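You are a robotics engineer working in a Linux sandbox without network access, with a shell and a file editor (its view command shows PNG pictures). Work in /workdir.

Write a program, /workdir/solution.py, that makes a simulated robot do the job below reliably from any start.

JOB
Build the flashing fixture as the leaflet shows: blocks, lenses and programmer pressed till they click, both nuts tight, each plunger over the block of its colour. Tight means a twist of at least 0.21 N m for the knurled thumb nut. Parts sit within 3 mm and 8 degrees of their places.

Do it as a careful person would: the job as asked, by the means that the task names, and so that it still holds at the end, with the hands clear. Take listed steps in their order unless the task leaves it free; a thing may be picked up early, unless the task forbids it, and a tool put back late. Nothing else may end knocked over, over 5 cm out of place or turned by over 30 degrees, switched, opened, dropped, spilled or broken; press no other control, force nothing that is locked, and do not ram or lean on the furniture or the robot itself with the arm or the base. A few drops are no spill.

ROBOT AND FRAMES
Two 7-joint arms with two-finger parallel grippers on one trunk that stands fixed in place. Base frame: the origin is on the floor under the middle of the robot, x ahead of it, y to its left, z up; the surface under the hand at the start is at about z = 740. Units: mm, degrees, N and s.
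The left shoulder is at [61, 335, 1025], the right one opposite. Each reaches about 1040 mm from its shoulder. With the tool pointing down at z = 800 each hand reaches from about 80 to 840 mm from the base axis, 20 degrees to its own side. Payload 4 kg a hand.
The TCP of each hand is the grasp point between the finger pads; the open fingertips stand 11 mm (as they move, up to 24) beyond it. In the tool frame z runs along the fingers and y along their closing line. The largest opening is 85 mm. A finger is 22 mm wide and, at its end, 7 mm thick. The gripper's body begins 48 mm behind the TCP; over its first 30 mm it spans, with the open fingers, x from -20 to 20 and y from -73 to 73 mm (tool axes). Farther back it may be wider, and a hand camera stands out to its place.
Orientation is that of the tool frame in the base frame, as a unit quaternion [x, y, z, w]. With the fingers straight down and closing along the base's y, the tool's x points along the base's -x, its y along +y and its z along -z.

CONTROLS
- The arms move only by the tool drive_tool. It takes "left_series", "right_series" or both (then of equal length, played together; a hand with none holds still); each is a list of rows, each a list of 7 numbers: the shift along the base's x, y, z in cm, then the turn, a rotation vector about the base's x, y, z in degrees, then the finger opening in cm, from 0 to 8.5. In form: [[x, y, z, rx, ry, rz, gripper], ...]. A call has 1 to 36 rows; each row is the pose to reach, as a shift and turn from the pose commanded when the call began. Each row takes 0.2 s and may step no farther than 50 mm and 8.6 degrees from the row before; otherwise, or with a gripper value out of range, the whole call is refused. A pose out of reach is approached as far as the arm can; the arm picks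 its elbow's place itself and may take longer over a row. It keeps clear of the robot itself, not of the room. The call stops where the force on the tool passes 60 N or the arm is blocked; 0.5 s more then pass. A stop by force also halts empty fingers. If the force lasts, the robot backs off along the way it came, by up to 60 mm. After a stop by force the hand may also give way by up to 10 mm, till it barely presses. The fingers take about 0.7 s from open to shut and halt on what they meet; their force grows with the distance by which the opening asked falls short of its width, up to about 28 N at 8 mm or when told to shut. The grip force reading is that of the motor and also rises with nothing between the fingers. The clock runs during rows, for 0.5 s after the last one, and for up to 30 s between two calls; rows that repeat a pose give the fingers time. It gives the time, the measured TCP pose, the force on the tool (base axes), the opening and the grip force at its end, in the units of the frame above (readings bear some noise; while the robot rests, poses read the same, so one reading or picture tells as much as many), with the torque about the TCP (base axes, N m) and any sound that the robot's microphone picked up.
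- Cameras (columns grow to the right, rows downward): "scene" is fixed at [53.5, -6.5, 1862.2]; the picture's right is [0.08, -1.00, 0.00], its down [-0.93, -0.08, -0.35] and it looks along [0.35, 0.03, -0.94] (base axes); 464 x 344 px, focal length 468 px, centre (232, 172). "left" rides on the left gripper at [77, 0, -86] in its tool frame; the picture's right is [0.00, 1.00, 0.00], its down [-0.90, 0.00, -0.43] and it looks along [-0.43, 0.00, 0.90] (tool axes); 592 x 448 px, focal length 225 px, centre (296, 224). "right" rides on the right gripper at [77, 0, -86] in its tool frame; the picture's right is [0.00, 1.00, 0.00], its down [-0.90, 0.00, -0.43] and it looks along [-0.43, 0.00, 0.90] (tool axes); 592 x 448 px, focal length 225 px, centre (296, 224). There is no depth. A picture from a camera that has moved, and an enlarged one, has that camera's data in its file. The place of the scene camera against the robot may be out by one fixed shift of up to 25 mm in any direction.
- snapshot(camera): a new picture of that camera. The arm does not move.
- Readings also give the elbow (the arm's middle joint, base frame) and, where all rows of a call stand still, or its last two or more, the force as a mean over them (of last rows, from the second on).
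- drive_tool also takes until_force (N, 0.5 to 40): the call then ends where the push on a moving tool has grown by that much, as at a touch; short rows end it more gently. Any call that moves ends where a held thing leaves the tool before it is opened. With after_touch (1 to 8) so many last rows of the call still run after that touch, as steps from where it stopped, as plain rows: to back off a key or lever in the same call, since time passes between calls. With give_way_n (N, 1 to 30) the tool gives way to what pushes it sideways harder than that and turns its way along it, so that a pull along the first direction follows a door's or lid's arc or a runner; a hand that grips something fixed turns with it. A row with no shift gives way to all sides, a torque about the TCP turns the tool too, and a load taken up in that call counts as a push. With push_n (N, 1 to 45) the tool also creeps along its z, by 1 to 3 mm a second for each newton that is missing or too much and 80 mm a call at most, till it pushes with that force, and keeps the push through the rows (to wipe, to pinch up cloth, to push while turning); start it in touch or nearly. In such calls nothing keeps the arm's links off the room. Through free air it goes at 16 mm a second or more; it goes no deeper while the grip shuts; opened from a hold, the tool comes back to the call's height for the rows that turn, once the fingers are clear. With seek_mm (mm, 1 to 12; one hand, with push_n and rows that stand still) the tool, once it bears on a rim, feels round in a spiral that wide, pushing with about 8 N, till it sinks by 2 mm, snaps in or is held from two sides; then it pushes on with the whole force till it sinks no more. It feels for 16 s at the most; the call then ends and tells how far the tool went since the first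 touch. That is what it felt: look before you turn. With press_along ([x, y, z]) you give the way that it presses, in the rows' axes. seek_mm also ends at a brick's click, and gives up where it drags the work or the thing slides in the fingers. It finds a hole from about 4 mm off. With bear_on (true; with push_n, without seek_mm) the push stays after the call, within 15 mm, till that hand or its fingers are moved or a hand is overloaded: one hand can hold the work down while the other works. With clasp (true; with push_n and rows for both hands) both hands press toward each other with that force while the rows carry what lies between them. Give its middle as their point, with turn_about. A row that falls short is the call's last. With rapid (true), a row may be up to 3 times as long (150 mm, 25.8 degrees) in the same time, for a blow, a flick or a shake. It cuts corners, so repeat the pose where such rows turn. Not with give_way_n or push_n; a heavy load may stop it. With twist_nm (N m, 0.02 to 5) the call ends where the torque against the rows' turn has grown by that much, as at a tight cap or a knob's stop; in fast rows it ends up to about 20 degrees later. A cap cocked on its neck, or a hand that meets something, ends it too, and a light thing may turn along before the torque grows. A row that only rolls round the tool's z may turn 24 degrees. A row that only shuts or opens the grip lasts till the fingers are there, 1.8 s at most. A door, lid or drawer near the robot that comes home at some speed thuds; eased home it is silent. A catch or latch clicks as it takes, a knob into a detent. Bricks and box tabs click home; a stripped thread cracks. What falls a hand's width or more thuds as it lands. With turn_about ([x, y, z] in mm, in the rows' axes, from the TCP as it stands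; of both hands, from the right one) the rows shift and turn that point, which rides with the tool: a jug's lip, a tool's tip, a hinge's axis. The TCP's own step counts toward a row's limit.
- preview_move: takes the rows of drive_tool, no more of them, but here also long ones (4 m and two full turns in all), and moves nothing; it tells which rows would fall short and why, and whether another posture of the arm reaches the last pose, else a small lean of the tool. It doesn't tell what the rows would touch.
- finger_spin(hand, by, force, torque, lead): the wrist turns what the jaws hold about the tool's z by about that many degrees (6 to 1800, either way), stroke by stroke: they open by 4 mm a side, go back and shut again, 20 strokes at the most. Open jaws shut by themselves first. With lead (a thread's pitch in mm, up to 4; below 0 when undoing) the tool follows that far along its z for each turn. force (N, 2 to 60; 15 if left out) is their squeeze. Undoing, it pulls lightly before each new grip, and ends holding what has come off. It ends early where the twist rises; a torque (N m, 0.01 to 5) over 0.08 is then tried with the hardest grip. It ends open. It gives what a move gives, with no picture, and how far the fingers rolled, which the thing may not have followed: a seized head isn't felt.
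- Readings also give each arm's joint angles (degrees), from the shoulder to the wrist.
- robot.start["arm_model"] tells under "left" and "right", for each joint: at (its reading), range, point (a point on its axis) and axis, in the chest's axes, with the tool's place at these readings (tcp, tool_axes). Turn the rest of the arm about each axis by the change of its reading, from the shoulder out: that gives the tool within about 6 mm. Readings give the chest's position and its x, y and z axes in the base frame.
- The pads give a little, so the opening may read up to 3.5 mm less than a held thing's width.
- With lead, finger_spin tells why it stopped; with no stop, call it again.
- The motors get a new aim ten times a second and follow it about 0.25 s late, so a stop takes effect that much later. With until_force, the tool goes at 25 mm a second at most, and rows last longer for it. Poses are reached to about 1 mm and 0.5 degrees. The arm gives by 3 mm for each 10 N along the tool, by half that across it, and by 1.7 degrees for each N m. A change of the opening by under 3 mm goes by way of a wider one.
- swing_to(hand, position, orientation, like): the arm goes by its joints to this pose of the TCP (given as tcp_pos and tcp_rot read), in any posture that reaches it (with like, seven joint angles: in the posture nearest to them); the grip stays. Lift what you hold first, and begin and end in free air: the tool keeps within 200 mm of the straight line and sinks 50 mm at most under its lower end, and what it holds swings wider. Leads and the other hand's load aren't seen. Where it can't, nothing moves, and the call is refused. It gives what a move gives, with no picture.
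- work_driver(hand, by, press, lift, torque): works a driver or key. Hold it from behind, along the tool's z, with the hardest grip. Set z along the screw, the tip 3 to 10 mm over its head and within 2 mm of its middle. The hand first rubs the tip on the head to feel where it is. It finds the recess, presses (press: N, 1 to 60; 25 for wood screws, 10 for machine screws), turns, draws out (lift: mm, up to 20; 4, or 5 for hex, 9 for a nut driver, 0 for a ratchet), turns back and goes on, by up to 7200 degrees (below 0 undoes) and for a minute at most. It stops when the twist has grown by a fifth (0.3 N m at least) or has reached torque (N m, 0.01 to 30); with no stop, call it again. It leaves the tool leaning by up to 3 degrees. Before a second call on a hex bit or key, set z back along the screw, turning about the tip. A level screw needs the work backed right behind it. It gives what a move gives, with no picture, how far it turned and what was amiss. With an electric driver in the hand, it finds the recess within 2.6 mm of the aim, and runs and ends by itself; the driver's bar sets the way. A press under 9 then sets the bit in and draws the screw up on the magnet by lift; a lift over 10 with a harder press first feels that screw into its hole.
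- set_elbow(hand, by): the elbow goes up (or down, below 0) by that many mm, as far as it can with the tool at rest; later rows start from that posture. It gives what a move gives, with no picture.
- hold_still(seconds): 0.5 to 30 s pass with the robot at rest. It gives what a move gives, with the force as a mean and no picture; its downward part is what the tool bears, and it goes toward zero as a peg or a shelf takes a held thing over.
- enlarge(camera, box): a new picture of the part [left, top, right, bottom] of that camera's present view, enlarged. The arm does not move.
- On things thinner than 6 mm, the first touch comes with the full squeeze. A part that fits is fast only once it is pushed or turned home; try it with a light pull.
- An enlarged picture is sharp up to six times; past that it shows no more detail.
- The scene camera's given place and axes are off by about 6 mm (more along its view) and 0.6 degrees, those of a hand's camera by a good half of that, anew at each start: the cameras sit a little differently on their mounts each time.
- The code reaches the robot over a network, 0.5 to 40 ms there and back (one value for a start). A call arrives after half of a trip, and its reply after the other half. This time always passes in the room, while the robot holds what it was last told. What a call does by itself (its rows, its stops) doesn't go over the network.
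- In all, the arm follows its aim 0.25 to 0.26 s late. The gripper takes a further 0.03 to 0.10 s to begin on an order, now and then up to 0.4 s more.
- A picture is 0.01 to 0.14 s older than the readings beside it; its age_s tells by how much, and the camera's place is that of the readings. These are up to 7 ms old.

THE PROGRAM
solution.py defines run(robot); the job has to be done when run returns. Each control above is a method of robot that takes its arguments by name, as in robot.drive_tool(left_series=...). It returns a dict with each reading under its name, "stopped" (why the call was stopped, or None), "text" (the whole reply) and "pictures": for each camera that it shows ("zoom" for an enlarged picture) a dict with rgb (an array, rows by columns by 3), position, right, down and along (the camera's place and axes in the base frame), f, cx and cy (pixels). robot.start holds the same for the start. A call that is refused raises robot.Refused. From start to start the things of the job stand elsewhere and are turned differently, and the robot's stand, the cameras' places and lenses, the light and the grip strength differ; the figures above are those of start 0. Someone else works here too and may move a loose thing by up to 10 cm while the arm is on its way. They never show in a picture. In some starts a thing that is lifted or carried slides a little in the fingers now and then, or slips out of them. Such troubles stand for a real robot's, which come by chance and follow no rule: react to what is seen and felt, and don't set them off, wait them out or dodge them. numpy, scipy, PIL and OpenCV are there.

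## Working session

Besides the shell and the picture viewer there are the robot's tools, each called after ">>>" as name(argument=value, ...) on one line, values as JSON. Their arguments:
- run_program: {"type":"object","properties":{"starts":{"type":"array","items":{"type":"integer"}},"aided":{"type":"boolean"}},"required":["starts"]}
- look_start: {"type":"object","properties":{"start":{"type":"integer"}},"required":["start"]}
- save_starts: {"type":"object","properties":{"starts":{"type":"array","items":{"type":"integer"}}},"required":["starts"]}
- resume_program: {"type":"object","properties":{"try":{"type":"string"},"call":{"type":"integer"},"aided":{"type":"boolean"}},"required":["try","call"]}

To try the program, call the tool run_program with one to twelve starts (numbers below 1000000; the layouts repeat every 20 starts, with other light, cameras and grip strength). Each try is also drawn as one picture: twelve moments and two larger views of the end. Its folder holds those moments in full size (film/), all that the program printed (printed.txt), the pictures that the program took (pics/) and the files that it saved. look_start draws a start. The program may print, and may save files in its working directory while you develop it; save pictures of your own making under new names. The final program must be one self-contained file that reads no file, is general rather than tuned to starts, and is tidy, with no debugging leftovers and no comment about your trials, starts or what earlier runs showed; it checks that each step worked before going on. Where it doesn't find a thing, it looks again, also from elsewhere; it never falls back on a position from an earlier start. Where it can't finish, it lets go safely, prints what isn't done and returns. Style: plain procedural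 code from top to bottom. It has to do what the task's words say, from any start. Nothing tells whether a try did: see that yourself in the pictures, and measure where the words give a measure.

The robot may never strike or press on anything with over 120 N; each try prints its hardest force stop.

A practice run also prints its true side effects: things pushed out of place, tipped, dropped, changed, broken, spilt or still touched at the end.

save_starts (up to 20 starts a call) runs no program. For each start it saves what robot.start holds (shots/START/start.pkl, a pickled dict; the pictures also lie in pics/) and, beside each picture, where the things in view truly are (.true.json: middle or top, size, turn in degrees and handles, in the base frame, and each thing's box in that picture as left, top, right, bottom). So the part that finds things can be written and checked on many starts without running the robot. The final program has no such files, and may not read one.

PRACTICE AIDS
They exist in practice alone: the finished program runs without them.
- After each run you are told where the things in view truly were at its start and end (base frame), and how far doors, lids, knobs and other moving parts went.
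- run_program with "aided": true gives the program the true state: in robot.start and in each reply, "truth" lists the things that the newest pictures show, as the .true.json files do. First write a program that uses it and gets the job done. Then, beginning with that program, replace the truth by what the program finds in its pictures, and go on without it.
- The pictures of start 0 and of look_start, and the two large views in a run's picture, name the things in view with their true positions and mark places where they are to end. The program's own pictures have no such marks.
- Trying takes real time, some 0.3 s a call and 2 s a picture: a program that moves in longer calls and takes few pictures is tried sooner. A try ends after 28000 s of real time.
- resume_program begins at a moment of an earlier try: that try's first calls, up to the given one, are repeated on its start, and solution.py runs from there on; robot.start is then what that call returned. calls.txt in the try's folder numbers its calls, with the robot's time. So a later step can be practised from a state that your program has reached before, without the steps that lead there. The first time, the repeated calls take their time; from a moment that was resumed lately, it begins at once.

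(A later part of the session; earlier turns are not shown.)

>>> run_program(starts=[100,101,103,104,105,107,109,110,117,118], aided=true)

```text
start 100: the program ran to its end; ended at 1307 s after 689 calls; force stops 0; side effects: none; picture: runs/018_start100/film.png
truly, at the start (base frame, mm): blue fixture base middle [440.0, 30.0, 798.0], turned -90.0 degrees; brown nest plate middle [405.0, 387.0, 760.0], turned 0.0 degrees; silver bridge bar middle [405.0, 317.0, 761.0], turned 0.0 degrees; long black sleeve middle [227.0, 119.0, 760.0], turned 140.0 degrees; short brass bush middle [292.0, 112.0, 748.0], turned 152.0 degrees; long black sleeve middle [289.0, 66.0, 760.0], turned 140.0 degrees; white nest ring middle [297.0, -96.0, 748.0], turned -105.0 degrees; red plunger middle [349.0, -319.0, 752.0], turned 75.0 degrees; white nest ring middle [562.0, -113.0, 748.0], turned 82.0 degrees; yellow plunger middle [537.0, -46.0, 748.0], turned 24.0 degrees; white nest ring middle [592.0, -360.0, 748.0], turned -139.0 degrees; blue plunger middle [260.0, -315.0, 756.0], turned 42.0 degrees; knurled thumb nut middle [232.0, -380.0, 747.0], turned -69.0 degrees; knurled thumb nut middle [270.0, -456.0, 747.0], turned -136.0 degrees; red probe block middle [344.0, -207.0, 756.0], turned 68.0 degrees; yellow probe block middle [644.0, -238.0, 752.0], turned 7.0 degrees
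truly, at the end (base frame, mm): blue fixture base middle [439.0, 31.0, 798.0], turned -90.0 degrees; brown nest plate middle [440.0, 30.0, 784.0], turned -90.0 degrees; silver bridge bar middle [440.0, 31.0, 833.0], turned -90.0 degrees; long black sleeve middle [440.0, -84.0, 808.0], turned 106.0 degrees; short brass bush middle [440.0, -84.0, 772.0], turned 143.0 degrees; long black sleeve middle [439.0, 146.0, 808.0], turned 170.0 degrees; white nest ring middle [441.0, 30.0, 789.0], turned -76.0 degrees; red plunger middle [440.0, 93.0, 826.0], turned 105.0 degrees; white nest ring middle [441.0, -32.0, 789.0], turned 59.0 degrees; yellow plunger middle [440.0, 31.0, 826.0], turned 117.0 degrees; white nest ring middle [441.0, 92.0, 789.0], turned -79.0 degrees; blue plunger middle [441.0, -31.0, 826.0], turned 46.0 degrees; knurled thumb nut middle [440.0, -84.0, 845.0], turned 164.0 degrees; knurled thumb nut middle [439.0, 146.0, 845.0], turned -177.0 degrees; red probe block middle [439.0, 93.0, 777.0], turned 0.0 degrees; blue probe block middle [440.0, -31.0, 777.0], turned 90.0 degrees
The fixture is built.

start 101: the simulator could not run this start; take another

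start 103: the program ran to its end; ended at 1193 s after 667 calls; force stops 0; side effects: none; picture: runs/018_start103/film.png
truly, at the start (base frame, mm): blue fixture base middle [490.0, 30.0, 798.0], turned -90.0 degrees; brown nest plate middle [455.0, 387.0, 760.0], turned 0.0 degrees; silver bridge bar middle [455.0, 317.0, 761.0], turned 0.0 degrees; short brass bush middle [300.0, 125.0, 748.0], turned -8.0 degrees; long black sleeve middle [608.0, 193.0, 760.0], turned 162.0 degrees; short brass bush middle [600.0, 135.0, 748.0], turned -133.0 degrees; long black sleeve middle [466.0, 500.0, 760.0], turned -127.0 degrees; white nest ring middle [351.0, 72.0, 748.0], turned 89.0 degrees; red plunger middle [649.0, -214.0, 748.0], turned 144.0 degrees; white nest ring middle [496.0, -341.0, 752.0], turned -71.0 degrees; yellow plunger middle [607.0, 67.0, 748.0], turned 151.0 degrees; white nest ring middle [318.0, -60.0, 748.0], turned -11.0 degrees; blue plunger middle [386.0, 7.0, 748.0], turned -84.0 degrees; knurled thumb nut middle [392.0, -473.0, 747.0], turned 20.0 degrees; knurled thumb nut middle [362.0, -416.0, 747.0], turned -15.0 degrees; red probe block middle [623.0, -443.0, 752.0], turned 166.0 degrees
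truly, at the end (base frame, mm): blue fixture base middle [490.0, 30.0, 798.0], turned -90.0 degrees; brown nest plate middle [489.0, 31.0, 784.0], turned -90.0 degrees; silver bridge bar middle [490.0, 30.0, 833.0], turned -90.0 degrees; short brass bush middle [489.0, 145.0, 772.0], turned -9.0 degrees; long black sleeve middle [490.0, 145.0, 808.0], turned 155.0 degrees; short brass bush middle [490.0, -85.0, 772.0], turned -152.0 degrees; long black sleeve middle [490.0, -85.0, 808.0], turned 155.0 degrees; white nest ring middle [489.0, -32.0, 789.0], turned 85.0 degrees; red plunger middle [489.0, 92.0, 826.0], turned 141.0 degrees; white nest ring middle [489.0, 93.0, 789.0], turned -26.0 degrees; yellow plunger middle [489.0, 30.0, 826.0], turned 147.0 degrees; white nest ring middle [490.0, 30.0, 789.0], turned -11.0 degrees; blue plunger middle [490.0, -32.0, 826.0], turned -34.0 degrees; knurled thumb nut middle [490.0, 145.0, 845.0], turned 68.0 degrees; knurled thumb nut middle [490.0, -85.0, 845.0], turned 33.0 degrees; red probe block middle [490.0, 92.0, 777.0], turned -90.0 degrees
The fixture is built.

start 104: the program ran to its end; ended at 1210 s after 671 calls; force stops 0; side effects: none; picture: runs/018_start104/film.png
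truly, at the start (base frame, mm): blue fixture base middle [462.0, 206.0, 798.0], turned 35.0 degrees; brown nest plate middle [501.0, 534.0, 760.0], turned 0.0 degrees; silver bridge bar middle [501.0, 464.0, 761.0], turned 0.0 degrees; short brass bush middle [401.0, 400.0, 752.0], turned -90.0 degrees; long black sleeve middle [680.0, 253.0, 760.0], turned -35.0 degrees; short brass bush middle [419.0, 367.0, 752.0], turned 90.0 degrees; long black sleeve middle [501.0, 662.0, 760.0], turned 86.0 degrees; white nest ring middle [667.0, 83.0, 748.0], turned -8.0 degrees; red plunger middle [340.0, -188.0, 754.0], turned -76.0 degrees; white nest ring middle [457.0, -178.0, 752.0], turned 63.0 degrees; yellow plunger middle [395.0, 46.0, 748.0], turned -59.0 degrees; white nest ring middle [779.0, -71.0, 748.0], turned -81.0 degrees; blue plunger middle [588.0, -223.0, 755.0], turned 115.0 degrees; knurled thumb nut middle [538.0, -111.0, 751.0], turned 165.0 degrees; knurled thumb nut middle [406.0, -264.0, 747.0], turned 167.0 degrees; red probe block middle [391.0, -119.0, 756.0], turned -45.0 degrees
truly, at the end (base frame, mm): blue fixture base middle [462.0, 206.0, 798.0], turned 34.0 degrees; brown nest plate middle [462.0, 207.0, 784.0], turned 34.0 degrees; silver bridge bar middle [462.0, 206.0, 833.0], turned 35.0 degrees; short brass bush middle [367.0, 141.0, 772.0], turned -113.0 degrees; long black sleeve middle [557.0, 271.0, 808.0], turned -28.0 degrees; short brass bush middle [556.0, 271.0, 772.0], turned 82.0 degrees; long black sleeve middle [367.0, 141.0, 808.0], turned 13.0 degrees; white nest ring middle [463.0, 207.0, 789.0], turned -3.0 degrees; red plunger middle [411.0, 171.0, 826.0], turned 151.0 degrees; white nest ring middle [411.0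, 172.0, 789.0], turned 104.0 degrees; yellow plunger middle [463.0, 207.0, 826.0], turned 172.0 degrees; white nest ring middle [514.0, 242.0, 789.0], turned -63.0 degrees; blue plunger middle [514.0, 241.0, 826.0], turned 156.0 degrees; knurled thumb nut middle [367.0, 141.0, 845.0], turned 170.0 degrees; knurled thumb nut middle [557.0, 272.0, 845.0], turned -164.0 degrees; red probe block middle [411.0, 171.0, 777.0], turned -56.0 degrees
The fixture is built.

start 105: the program ran to its end; ended at 296 s after 152 calls; force stops 0; side effects: none; picture: runs/018_start105/film.png
truly, at the start (base frame, mm): blue fixture base middle [490.0, 130.0, 798.0], turned -90.0 degrees; brown nest plate middle [471.0, 494.0, 760.0], turned -5.0 degrees; silver bridge bar middle [464.0, 424.0, 761.0], turned -5.0 degrees; short brass bush middle [491.0, 332.0, 752.0], turned -60.0 degrees; long black sleeve middle [273.0, 420.0, 760.0], turned -171.0 degrees; short brass bush middle [355.0, 338.0, 752.0], turned 143.0 degrees; long black sleeve middle [302.0, 190.0, 760.0], turned 39.0 degrees; white nest ring middle [611.0, 110.0, 748.0], turned 85.0 degrees; red plunger middle [517.0, -116.0, 752.0], turned -7.0 degrees; white nest ring middle [371.0, 35.0, 748.0], turned 7.0 degrees; yellow plunger middle [384.0, -91.0, 752.0], turned 66.0 degrees; white nest ring middle [653.0, -162.0, 748.0], turned -79.0 degrees; blue plunger middle [291.0, -244.0, 754.0], turned -102.0 degrees; knurled thumb nut middle [448.0, -241.0, 751.0], turned 131.0 degrees; knurled thumb nut middle [282.0, 114.0, 747.0], turned 104.0 degrees; red probe block middle [321.0, -176.0, 756.0], turned 47.0 degrees
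truly, at the end (base frame, mm): blue fixture base middle [490.0, 130.0, 798.0], turned -90.0 degrees; brown nest plate middle [471.0, 494.0, 760.0], turned -5.0 degrees; silver bridge bar middle [464.0, 424.0, 761.0], turned -5.0 degrees; short brass bush middle [491.0, 332.0, 752.0], turned -60.0 degrees; long black sleeve middle [273.0, 420.0, 760.0], turned -171.0 degrees; short brass bush middle [355.0, 338.0, 752.0], turned 143.0 degrees; long black sleeve middle [302.0, 190.0, 760.0], turned 39.0 degrees; white nest ring middle [611.0, 110.0, 748.0], turned 85.0 degrees; red plunger middle [517.0, -116.0, 752.0], turned -7.0 degrees; white nest ring middle [371.0, 35.0, 748.0], turned 7.0 degrees; yellow plunger middle [384.0, -91.0, 752.0], turned 66.0 degrees; white nest ring middle [653.0, -162.0, 748.0], turned -79.0 degrees; blue plunger middle [291.0, -244.0, 754.0], turned -102.0 degrees; knurled thumb nut middle [448.0, -241.0, 751.0], turned 131.0 degrees; knurled thumb nut middle [282.0, 114.0, 747.0], turned 104.0 degrees; red probe block middle [490.0, 192.0, 777.0], turned 0.0 degrees
Not done: programmer, red lens, green lens, bush, bush, plate, ring, ring, ring, sleeve, sleeve, bar, nut, nut, red plunger, yellow plunger, blue plunger

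start 107: the program crashed; ended at 1195 s after 613 calls; force stops 0; side effects: none; picture: runs/018_start107/film.png
truly, at the start (base frame, mm): blue fixture base middle [640.0, 80.0, 798.0], turned -90.0 degrees; brown nest plate middle [605.0, 437.0, 760.0], turned 0.0 degrees; silver bridge bar middle [605.0, 367.0, 761.0], turned 0.0 degrees; short brass bush middle [497.0, 92.0, 748.0], turned -91.0 degrees; long black sleeve middle [421.0, 343.0, 760.0], turned -124.0 degrees; short brass bush middle [746.0, 219.0, 748.0], turned 54.0 degrees; long black sleeve middle [742.0, 312.0, 764.0], turned -164.0 degrees; white nest ring middle [663.0, -237.0, 752.0], turned 99.0 degrees; red plunger middle [442.0, -312.0, 757.0], turned 84.0 degrees; white nest ring middle [888.0, -292.0, 748.0], turned -25.0 degrees; yellow plunger middle [581.0, -101.0, 758.0], turned -175.0 degrees; white nest ring middle [547.0, -278.0, 752.0], turned 68.0 degrees; blue plunger middle [538.0, 26.0, 748.0], turned 127.0 degrees; knurled thumb nut middle [480.0, -138.0, 751.0], turned 95.0 degrees; knurled thumb nut middle [434.0, -214.0, 747.0], turned 116.0 degrees; red probe block middle [824.0, -244.0, 752.0], turned 163.0 degrees
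truly, at the end (base frame, mm): blue fixture base middle [640.0, 80.0, 798.0], turned -90.0 degrees; brown nest plate middle [641.0, 80.0, 784.0], turned -90.0 degrees; silver bridge bar middle [640.0, 80.0, 833.0], turned -90.0 degrees; short brass bush middle [641.0, 195.0, 772.0], turned -87.0 degrees; long black sleeve middle [640.0, 195.0, 808.0], turned -140.0 degrees; short brass bush middle [640.0, -35.0, 772.0], turned 3.0 degrees; long black sleeve middle [639.0, -35.0, 808.0], turned 163.0 degrees; white nest ring middle [641.0, 142.0, 789.0], turned 129.0 degrees; red plunger middle [641.0, 143.0, 826.0], turned 87.0 degrees; white nest ring middle [641.0, 18.0, 789.0], turned 61.0 degrees; yellow plunger middle [581.0, -101.0, 758.0], turned -175.0 degrees; white nest ring middle [641.0, 80.0, 789.0], turned 108.0 degrees; blue plunger middle [538.0, 26.0, 748.0], turned 127.0 degrees; knurled thumb nut middle [640.0, 195.0, 845.0], turned 79.0 degrees; knurled thumb nut middle [640.0, -35.0, 845.0], turned 113.0 degrees; red probe block middle [640.0, 142.0, 777.0], turned -90.0 degrees
Traceback (most recent call last):
  File "solution.py", line 1965, in run
    while to_do and assemble(to_do[0]):
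                    ~~~~~~~~^^^^^^^^^^
  File "solution.py", line 1932, in assemble
    if not take(thing, plan) or not (on_thread or lift(hand)):
           ~~~~^^^^^^^^^^^^^
  File "solution.py", line 1560, in take
    if not travel(hand, shift(z=HOVER) @ goal, plan["gap"]):
           ~~~~~~^^^^^^^^^^^^^^^^^^^^^^^^^^^^^^^^^^^^^^^^^^
  File "solution.py", line 1075, in travel
    if poses is None or drive(hand, poses, gap)["stopped"]:
                        ~~~~~^^^^^^^^^^^^^^^^^^
  File "solution.py", line 891, in drive
    reply = call("drive_tool", **rows_for(hand, poses[:count], arm["gap"]), **options)
  File "solution.py", line 2009, in call
    r = _call2(control, **kw)
  File "solution.py", line 1982, in call
    if _time.time() - _T0 > LIMIT: raise RuntimeError('LIMIT')
                                   ^^^^^^^^^^^^^^^^^^^^^^^^^^^
RuntimeError: LIMIT

start 109: the program crashed; ended at 87 s after 88 calls; force stops 0; side effects: none; picture: runs/018_start109/film.png
truly, at the start (base frame, mm): blue fixture base middle [490.0, 180.0, 798.0], turned -90.0 degrees; brown nest plate middle [489.0, 549.0, 760.0], turned -2.0 degrees; silver bridge bar middle [486.0, 479.0, 761.0], turned -2.0 degrees; short brass bush middle [297.0, 189.0, 748.0], turned -78.0 degrees; long black sleeve middle [399.0, 413.0, 764.0], turned 9.0 degrees; short brass bush middle [618.0, 272.0, 748.0], turned 46.0 degrees; long black sleeve middle [614.0, 172.0, 760.0], turned -23.0 degrees; white nest ring middle [631.0, -134.0, 750.0], turned -156.0 degrees; red plunger middle [341.0, 114.0, 748.0], turned -158.0 degrees; white nest ring middle [386.0, -140.0, 752.0], turned 166.0 degrees; yellow plunger middle [447.0, -204.0, 752.0], turned -101.0 degrees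; white nest ring middle [733.0, -178.0, 748.0], turned -33.0 degrees; blue plunger middle [484.0, -300.0, 748.0], turned 89.0 degrees; knurled thumb nut middle [490.0, -193.0, 751.0], turned -66.0 degrees; knurled thumb nut middle [284.0, -110.0, 747.0], turned -163.0 degrees; red probe block middle [646.0, -47.0, 752.0], turned 94.0 degrees
truly, at the end (base frame, mm): blue fixture base middle [490.0, 180.0, 798.0], turned -90.0 degrees; brown nest plate middle [489.0, 549.0, 760.0], turned -2.0 degrees; silver bridge bar middle [486.0, 479.0, 761.0], turned -2.0 degrees; long black sleeve middle [399.0, 413.0, 764.0], turned 9.0 degrees; short brass bush middle [618.0, 272.0, 748.0], turned 46.0 degrees; long black sleeve middle [614.0, 172.0, 760.0], turned -23.0 degrees; white nest ring middle [631.0, -134.0, 750.0], turned -156.0 degrees; red plunger middle [341.0, 114.0, 748.0], turned -158.0 degrees; white nest ring middle [386.0, -140.0, 752.0], turned 166.0 degrees; yellow plunger middle [447.0, -204.0, 752.0], turned -101.0 degrees; white nest ring middle [733.0, -178.0, 748.0], turned -33.0 degrees; blue plunger middle [484.0, -300.0, 748.0], turned 89.0 degrees; knurled thumb nut middle [490.0, -193.0, 751.0], turned -66.0 degrees; knurled thumb nut middle [284.0, -110.0, 747.0], turned -163.0 degrees; red probe block middle [646.0, -47.0, 752.0], turned 94.0 degrees; yellow probe block middle [407.0, 24.0, 752.0], turned -89.0 degrees
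Traceback (most recent call last):
  File "solution.py", line 1963, in run
    if survey():
       ~~~~~~^^
  File "solution.py", line 1454, in survey
    robot_state[hand]["grey"] = table_grey([picture for picture in pictures if picture["hand"] == hand])
                                ~~~~~~~~~~^^^^^^^^^^^^^^^^^^^^^^^^^^^^^^^^^^^^^^^^^^^^^^^^^^^^^^^^^^^^^^
  File "solution.py", line 477, in table_grey
    pixels = np.vstack([picture["image"][::6, ::6].reshape(-1, 3) for picture in pictures])
ValueError: need at least one array to concatenate

start 110: the program ran to its end; ended at 1196 s after 678 calls; force stops 0; side effects: none; picture: runs/018_start110/film.png
truly, at the start (base frame, mm): blue fixture base middle [490.0, 130.0, 798.0], turned -90.0 degrees; brown nest plate middle [440.0, 473.0, 760.0], turned 1.0 degrees; silver bridge bar middle [441.0, 403.0, 761.0], turned 1.0 degrees; short brass bush middle [621.0, 312.0, 748.0], turned 134.0 degrees; long black sleeve middle [390.0, 155.0, 760.0], turned 23.0 degrees; short brass bush middle [335.0, 244.0, 748.0], turned 116.0 degrees; long black sleeve middle [334.0, 160.0, 760.0], turned -167.0 degrees; white nest ring middle [334.0, -179.0, 752.0], turned -77.0 degrees; red plunger middle [293.0, -64.0, 757.0], turned 98.0 degrees; white nest ring middle [371.0, 19.0, 748.0], turned 149.0 degrees; yellow plunger middle [442.0, -65.0, 752.0], turned 71.0 degrees; white nest ring middle [637.0, -337.0, 748.0], turned 32.0 degrees; blue plunger middle [278.0, -155.0, 748.0], turned -155.0 degrees; knurled thumb nut middle [337.0, -368.0, 747.0], turned 179.0 degrees; knurled thumb nut middle [323.0, 90.0, 747.0], turned -11.0 degrees; red probe block middle [480.0, -360.0, 752.0],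 turned -25.0 degrees
truly, at the end (base frame, mm): blue fixture base middle [490.0, 130.0, 798.0], turned -90.0 degrees; brown nest plate middle [490.0, 130.0, 784.0], turned -90.0 degrees; silver bridge bar middle [490.0, 130.0, 833.0], turned -90.0 degrees; short brass bush middle [490.0, 245.0, 772.0], turned 130.0 degrees; long black sleeve middle [490.0, 245.0, 808.0], turned 47.0 degrees; short brass bush middle [490.0, 16.0, 772.0], turned 82.0 degrees; long black sleeve middle [490.0, 16.0, 808.0], turned -169.0 degrees; white nest ring middle [490.0, 68.0, 789.0], turned -57.0 degrees; red plunger middle [490.0, 191.0, 826.0], turned 154.0 degrees; white nest ring middle [491.0, 192.0, 789.0], turned 158.0 degrees; yellow plunger middle [490.0, 129.0, 826.0], turned 154.0 degrees; white nest ring middle [490.0, 130.0, 789.0], turned 82.0 degrees; blue plunger middle [491.0, 67.0, 826.0], turned 50.0 degrees; knurled thumb nut middle [490.0, 15.0, 845.0], turned -159.0 degrees; knurled thumb nut middle [490.0, 245.0, 845.0], turned -11.0 degrees; red probe block middle [490.0, 192.0, 777.0], turned 90.0 degrees
The fixture is built.

start 117: the program crashed; ended at 1204 s after 615 calls; force stops 0; side effects: fx pusher blue is still touched; picture: runs/018_start117/film.png
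truly, at the start (base frame, mm): blue fixture base middle [490.0, 30.0, 798.0], turned -90.0 degrees; brown nest plate middle [455.0, 387.0, 760.0], turned 0.0 degrees; silver bridge bar middle [455.0, 317.0, 761.0], turned 0.0 degrees; short brass bush middle [278.0, 301.0, 748.0], turned -44.0 degrees; long black sleeve middle [437.0, 266.0, 764.0], turned -90.0 degrees; short brass bush middle [634.0, 233.0, 748.0], turned 58.0 degrees; long black sleeve middle [320.0, 118.0, 760.0], turned -64.0 degrees; white nest ring middle [378.0, -13.0, 748.0], turned -24.0 degrees; red plunger middle [648.0, -298.0, 748.0], turned -21.0 degrees; white nest ring middle [478.0, -357.0, 752.0], turned 147.0 degrees; yellow plunger middle [295.0, 54.0, 748.0], turned -150.0 degrees; white nest ring middle [388.0, -195.0, 752.0], turned -125.0 degrees; blue plunger middle [557.0, -390.0, 757.0], turned 165.0 degrees; knurled thumb nut middle [320.0, -107.0, 747.0], turned -131.0 degrees; knurled thumb nut middle [607.0, -83.0, 747.0], turned 74.0 degrees; red probe block middle [273.0, -297.0, 752.0], turned 31.0 degrees
truly, at the end (base frame, mm): blue fixture base middle [490.0, 30.0, 798.0], turned -90.0 degrees; brown nest plate middle [489.0, 30.0, 784.0], turned -90.0 degrees; silver bridge bar middle [489.0, 30.0, 833.0], turned -90.0 degrees; short brass bush middle [489.0, -85.0, 772.0], turned -15.0 degrees; long black sleeve middle [490.0, 146.0, 808.0], turned -107.0 degrees; long black sleeve middle [489.0, -85.0, 808.0], turned -92.0 degrees; white nest ring middle [490.0, -32.0, 789.0], turned -8.0 degrees; red plunger middle [490.0, 92.0, 826.0], turned 134.0 degrees; white nest ring middle [489.0, 30.0, 789.0], turned -178.0 degrees; yellow plunger middle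 [490.0, 29.0, 826.0], turned 133.0 degrees; white nest ring middle [489.0, 92.0, 789.0], turned -105.0 degrees; blue plunger middle [361.0, -16.0, 818.0], turned -38.0 degrees; knurled thumb nut middle [490.0, 145.0, 845.0], turned -127.0 degrees; knurled thumb nut middle [489.0, -85.0, 845.0], turned 44.0 degrees; red probe block middle [490.0, 92.0, 777.0], turned -1.0 degrees; yellow probe block middle [490.0, 30.0, 777.0], turned -90.0 degrees
Traceback (most recent call last):
  File "solution.py", line 1965, in run
    while to_do and assemble(to_do[0]):
                    ~~~~~~~~^^^^^^^^^^
  File "solution.py", line 1935, in assemble
    set_down(hand, plan["end"])
    ~~~~~~~~^^^^^^^^^^^^^^^^^^^
  File "solution.py", line 1630, in set_down
    there = travel(hand, shift(z=30) @ pose @ inverse(arm["grip"]))
  File "solution.py", line 1075, in travel
    if poses is None or drive(hand, poses, gap)["stopped"]:
                        ~~~~~^^^^^^^^^^^^^^^^^^
  File "solution.py", line 891, in drive
    reply = call("drive_tool", **rows_for(hand, poses[:count], arm["gap"]), **options)
  File "solution.py", line 2009, in call
    r = _call2(control, **kw)
  File "solution.py", line 1982, in call
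    if _time.time() - _T0 > LIMIT: raise RuntimeError('LIMIT')
                                   ^^^^^^^^^^^^^^^^^^^^^^^^^^^
RuntimeError: LIMIT

start 118: the program crashed; ended at 1194 s after 609 calls; force stops 0; side effects: fx pusher red is still touched; picture: runs/018_start118/film.png
truly, at the start (base frame, mm): blue fixture base middle [490.0, -20.0, 798.0], turned -90.0 degrees; brown nest plate middle [440.0, 354.0, 760.0], turned 3.0 degrees; silver bridge bar middle [443.0, 284.0, 761.0], turned 3.0 degrees; long black sleeve middle [286.0, -6.0, 760.0], turned 117.0 degrees; short brass bush middle [633.0, -17.0, 748.0], turned -154.0 degrees; long black sleeve middle [576.0, -92.0, 760.0], turned -72.0 degrees; white nest ring middle [373.0, -56.0, 748.0], turned 136.0 degrees; red plunger middle [617.0, -314.0, 754.0], turned 36.0 degrees; white nest ring middle [289.0, -152.0, 748.0], turned -90.0 degrees; yellow plunger middle [539.0, -418.0, 756.0], turned -162.0 degrees; white nest ring middle [476.0, -394.0, 752.0], turned -57.0 degrees; blue plunger middle [311.0, -362.0, 756.0], turned 48.0 degrees; knurled thumb nut middle [279.0, -245.0, 747.0], turned 19.0 degrees; knurled thumb nut middle [584.0, -146.0, 747.0], turned 113.0 degrees; red probe block middle [359.0, -214.0, 756.0], turned -102.0 degrees; yellow probe block middle [362.0, -473.0, 752.0], turned 23.0 degrees
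truly, at the end (base frame, mm): blue fixture base middle [490.0, -20.0, 798.0], turned -90.0 degrees; brown nest plate middle [490.0, -20.0, 784.0], turned -90.0 degrees; silver bridge bar middle [489.0, -20.0, 833.0], turned -90.0 degrees; short brass bush middle [490.0, -135.0, 772.0], turned -173.0 degrees; long black sleeve middle [489.0, -135.0, 808.0], turned -74.0 degrees; white nest ring middle [491.0, 42.0, 789.0], turned 139.0 degrees; red plunger middle [484.0, 32.0, 846.0], turned 145.0 degrees; white nest ring middle [490.0, -19.0, 789.0], turned -69.0 degrees; yellow plunger middle [539.0, -418.0, 756.0], turned -163.0 degrees; white nest ring middle [491.0, -82.0, 789.0], turned -9.0 degrees; blue plunger middle [311.0, -362.0, 756.0], turned 49.0 degrees; knurled thumb nut middle [490.0, -135.0, 845.0], turned -47.0 degrees; knurled thumb nut middle [490.0, 95.0, 845.0], turned 117.0 degrees; red probe block middle [490.0, 42.0, 777.0], turned -90.0 degrees; yellow probe block middle [490.0, -20.0, 777.0], turned 90.0 degrees; blue probe block middle [490.0, -82.0, 777.0], turned -89.0 degrees
Traceback (most recent call last):
  File "solution.py", line 1965, in run
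    while to_do and assemble(to_do[0]):
                    ~~~~~~~~^^^^^^^^^^
  File "solution.py", line 1936, in assemble
    elif not (on_thread or feed_in(plan)):
                           ~~~~~~~^^^^^^
  File "solution.py", line 1872, in feed_in
    inside = slide_in(hand, goal, depth, plan["release"] or -1.5, plan["release"] + min(6, depth - 3))
  File "solution.py", line 1744, in slide_in
    lower(hand, shift(z=lowest) @ goal, 8, 2.5)
    ~~~~~^^^^^^^^^^^^^^^^^^^^^^^^^^^^^^^^^^^^^^
  File "solution.py", line 1498, in lower
    if "row's line" in str(move(hand, goal, step, until_force=force)["stopped"]):
                           ~~~~^^^^^^^^^^^^^^^^^^^^^^^^^^^^^^^^^^^^^
  File "solution.py", line 907, in move
    return drive(hand, straight(aim(hand), goal, step), gap, **options)
  File "solution.py", line 891, in drive
    reply = call("drive_tool", **rows_for(hand, poses[:count], arm["gap"]), **options)
  File "solution.py", line 2009, in call
    r = _call2(control, **kw)
  File "solution.py", line 1982, in call
    if _time.time() - _T0 > LIMIT: raise RuntimeError('LIMIT')
                                   ^^^^^^^^^^^^^^^^^^^^^^^^^^^
RuntimeError: LIMIT
```

```bash
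cd /workdir; ls; ls -d runs/* tries/* 2>/dev/null | tail -20; wc -l src/*.py; cat dev/show.sh
```

```text
a.png
b.png
build.py
dev
m.py
pics
runs
shots
solution.py
src
start0
runs/015_start100
runs/015_start103
runs/015_start104
runs/015_start105
runs/015_start107
runs/015_start110
runs/015_start117
runs/015_start118
runs/016_start103
runs/017_start103
runs/018_start100
runs/018_start101
runs/018_start103
runs/018_start104
runs/018_start105
runs/018_start107
runs/018_start109
runs/018_start110
runs/018_start117
runs/018_start118
  140 src/a_geometry.py
  162 src/b_shapes.py
  152 src/c_vision.py
  360 src/c_zfinding.py
  348 src/d_arm.py
  169 src/e_planning.py
  142 src/e_search.py
  498 src/f_work.py
 1971 total
#!/bin/bash
# usage: show.sh rundir pattern width [from-DONE [to-DONE]]
awk -v a="${4:--1}" -v b="${5:-99}" 'BEGIN{k=-1} k>=a && k<b {print} /^DONE/{k=$2}' $1/log.txt | grep -E "^(${2:-[A-Z]})" | sed -E "s/np.float64//g; s/([0-9]\.[0-9]{2})[0-9]+/\1/g; s/ +/ /g; s/\[ /[/g; s/ yaw [-0-9.]+\/[-0-9.a-zA-Z]+//; s/ tilt 0.[0-9]\/(None|0)//" | cut -c1-${3:-170}
```

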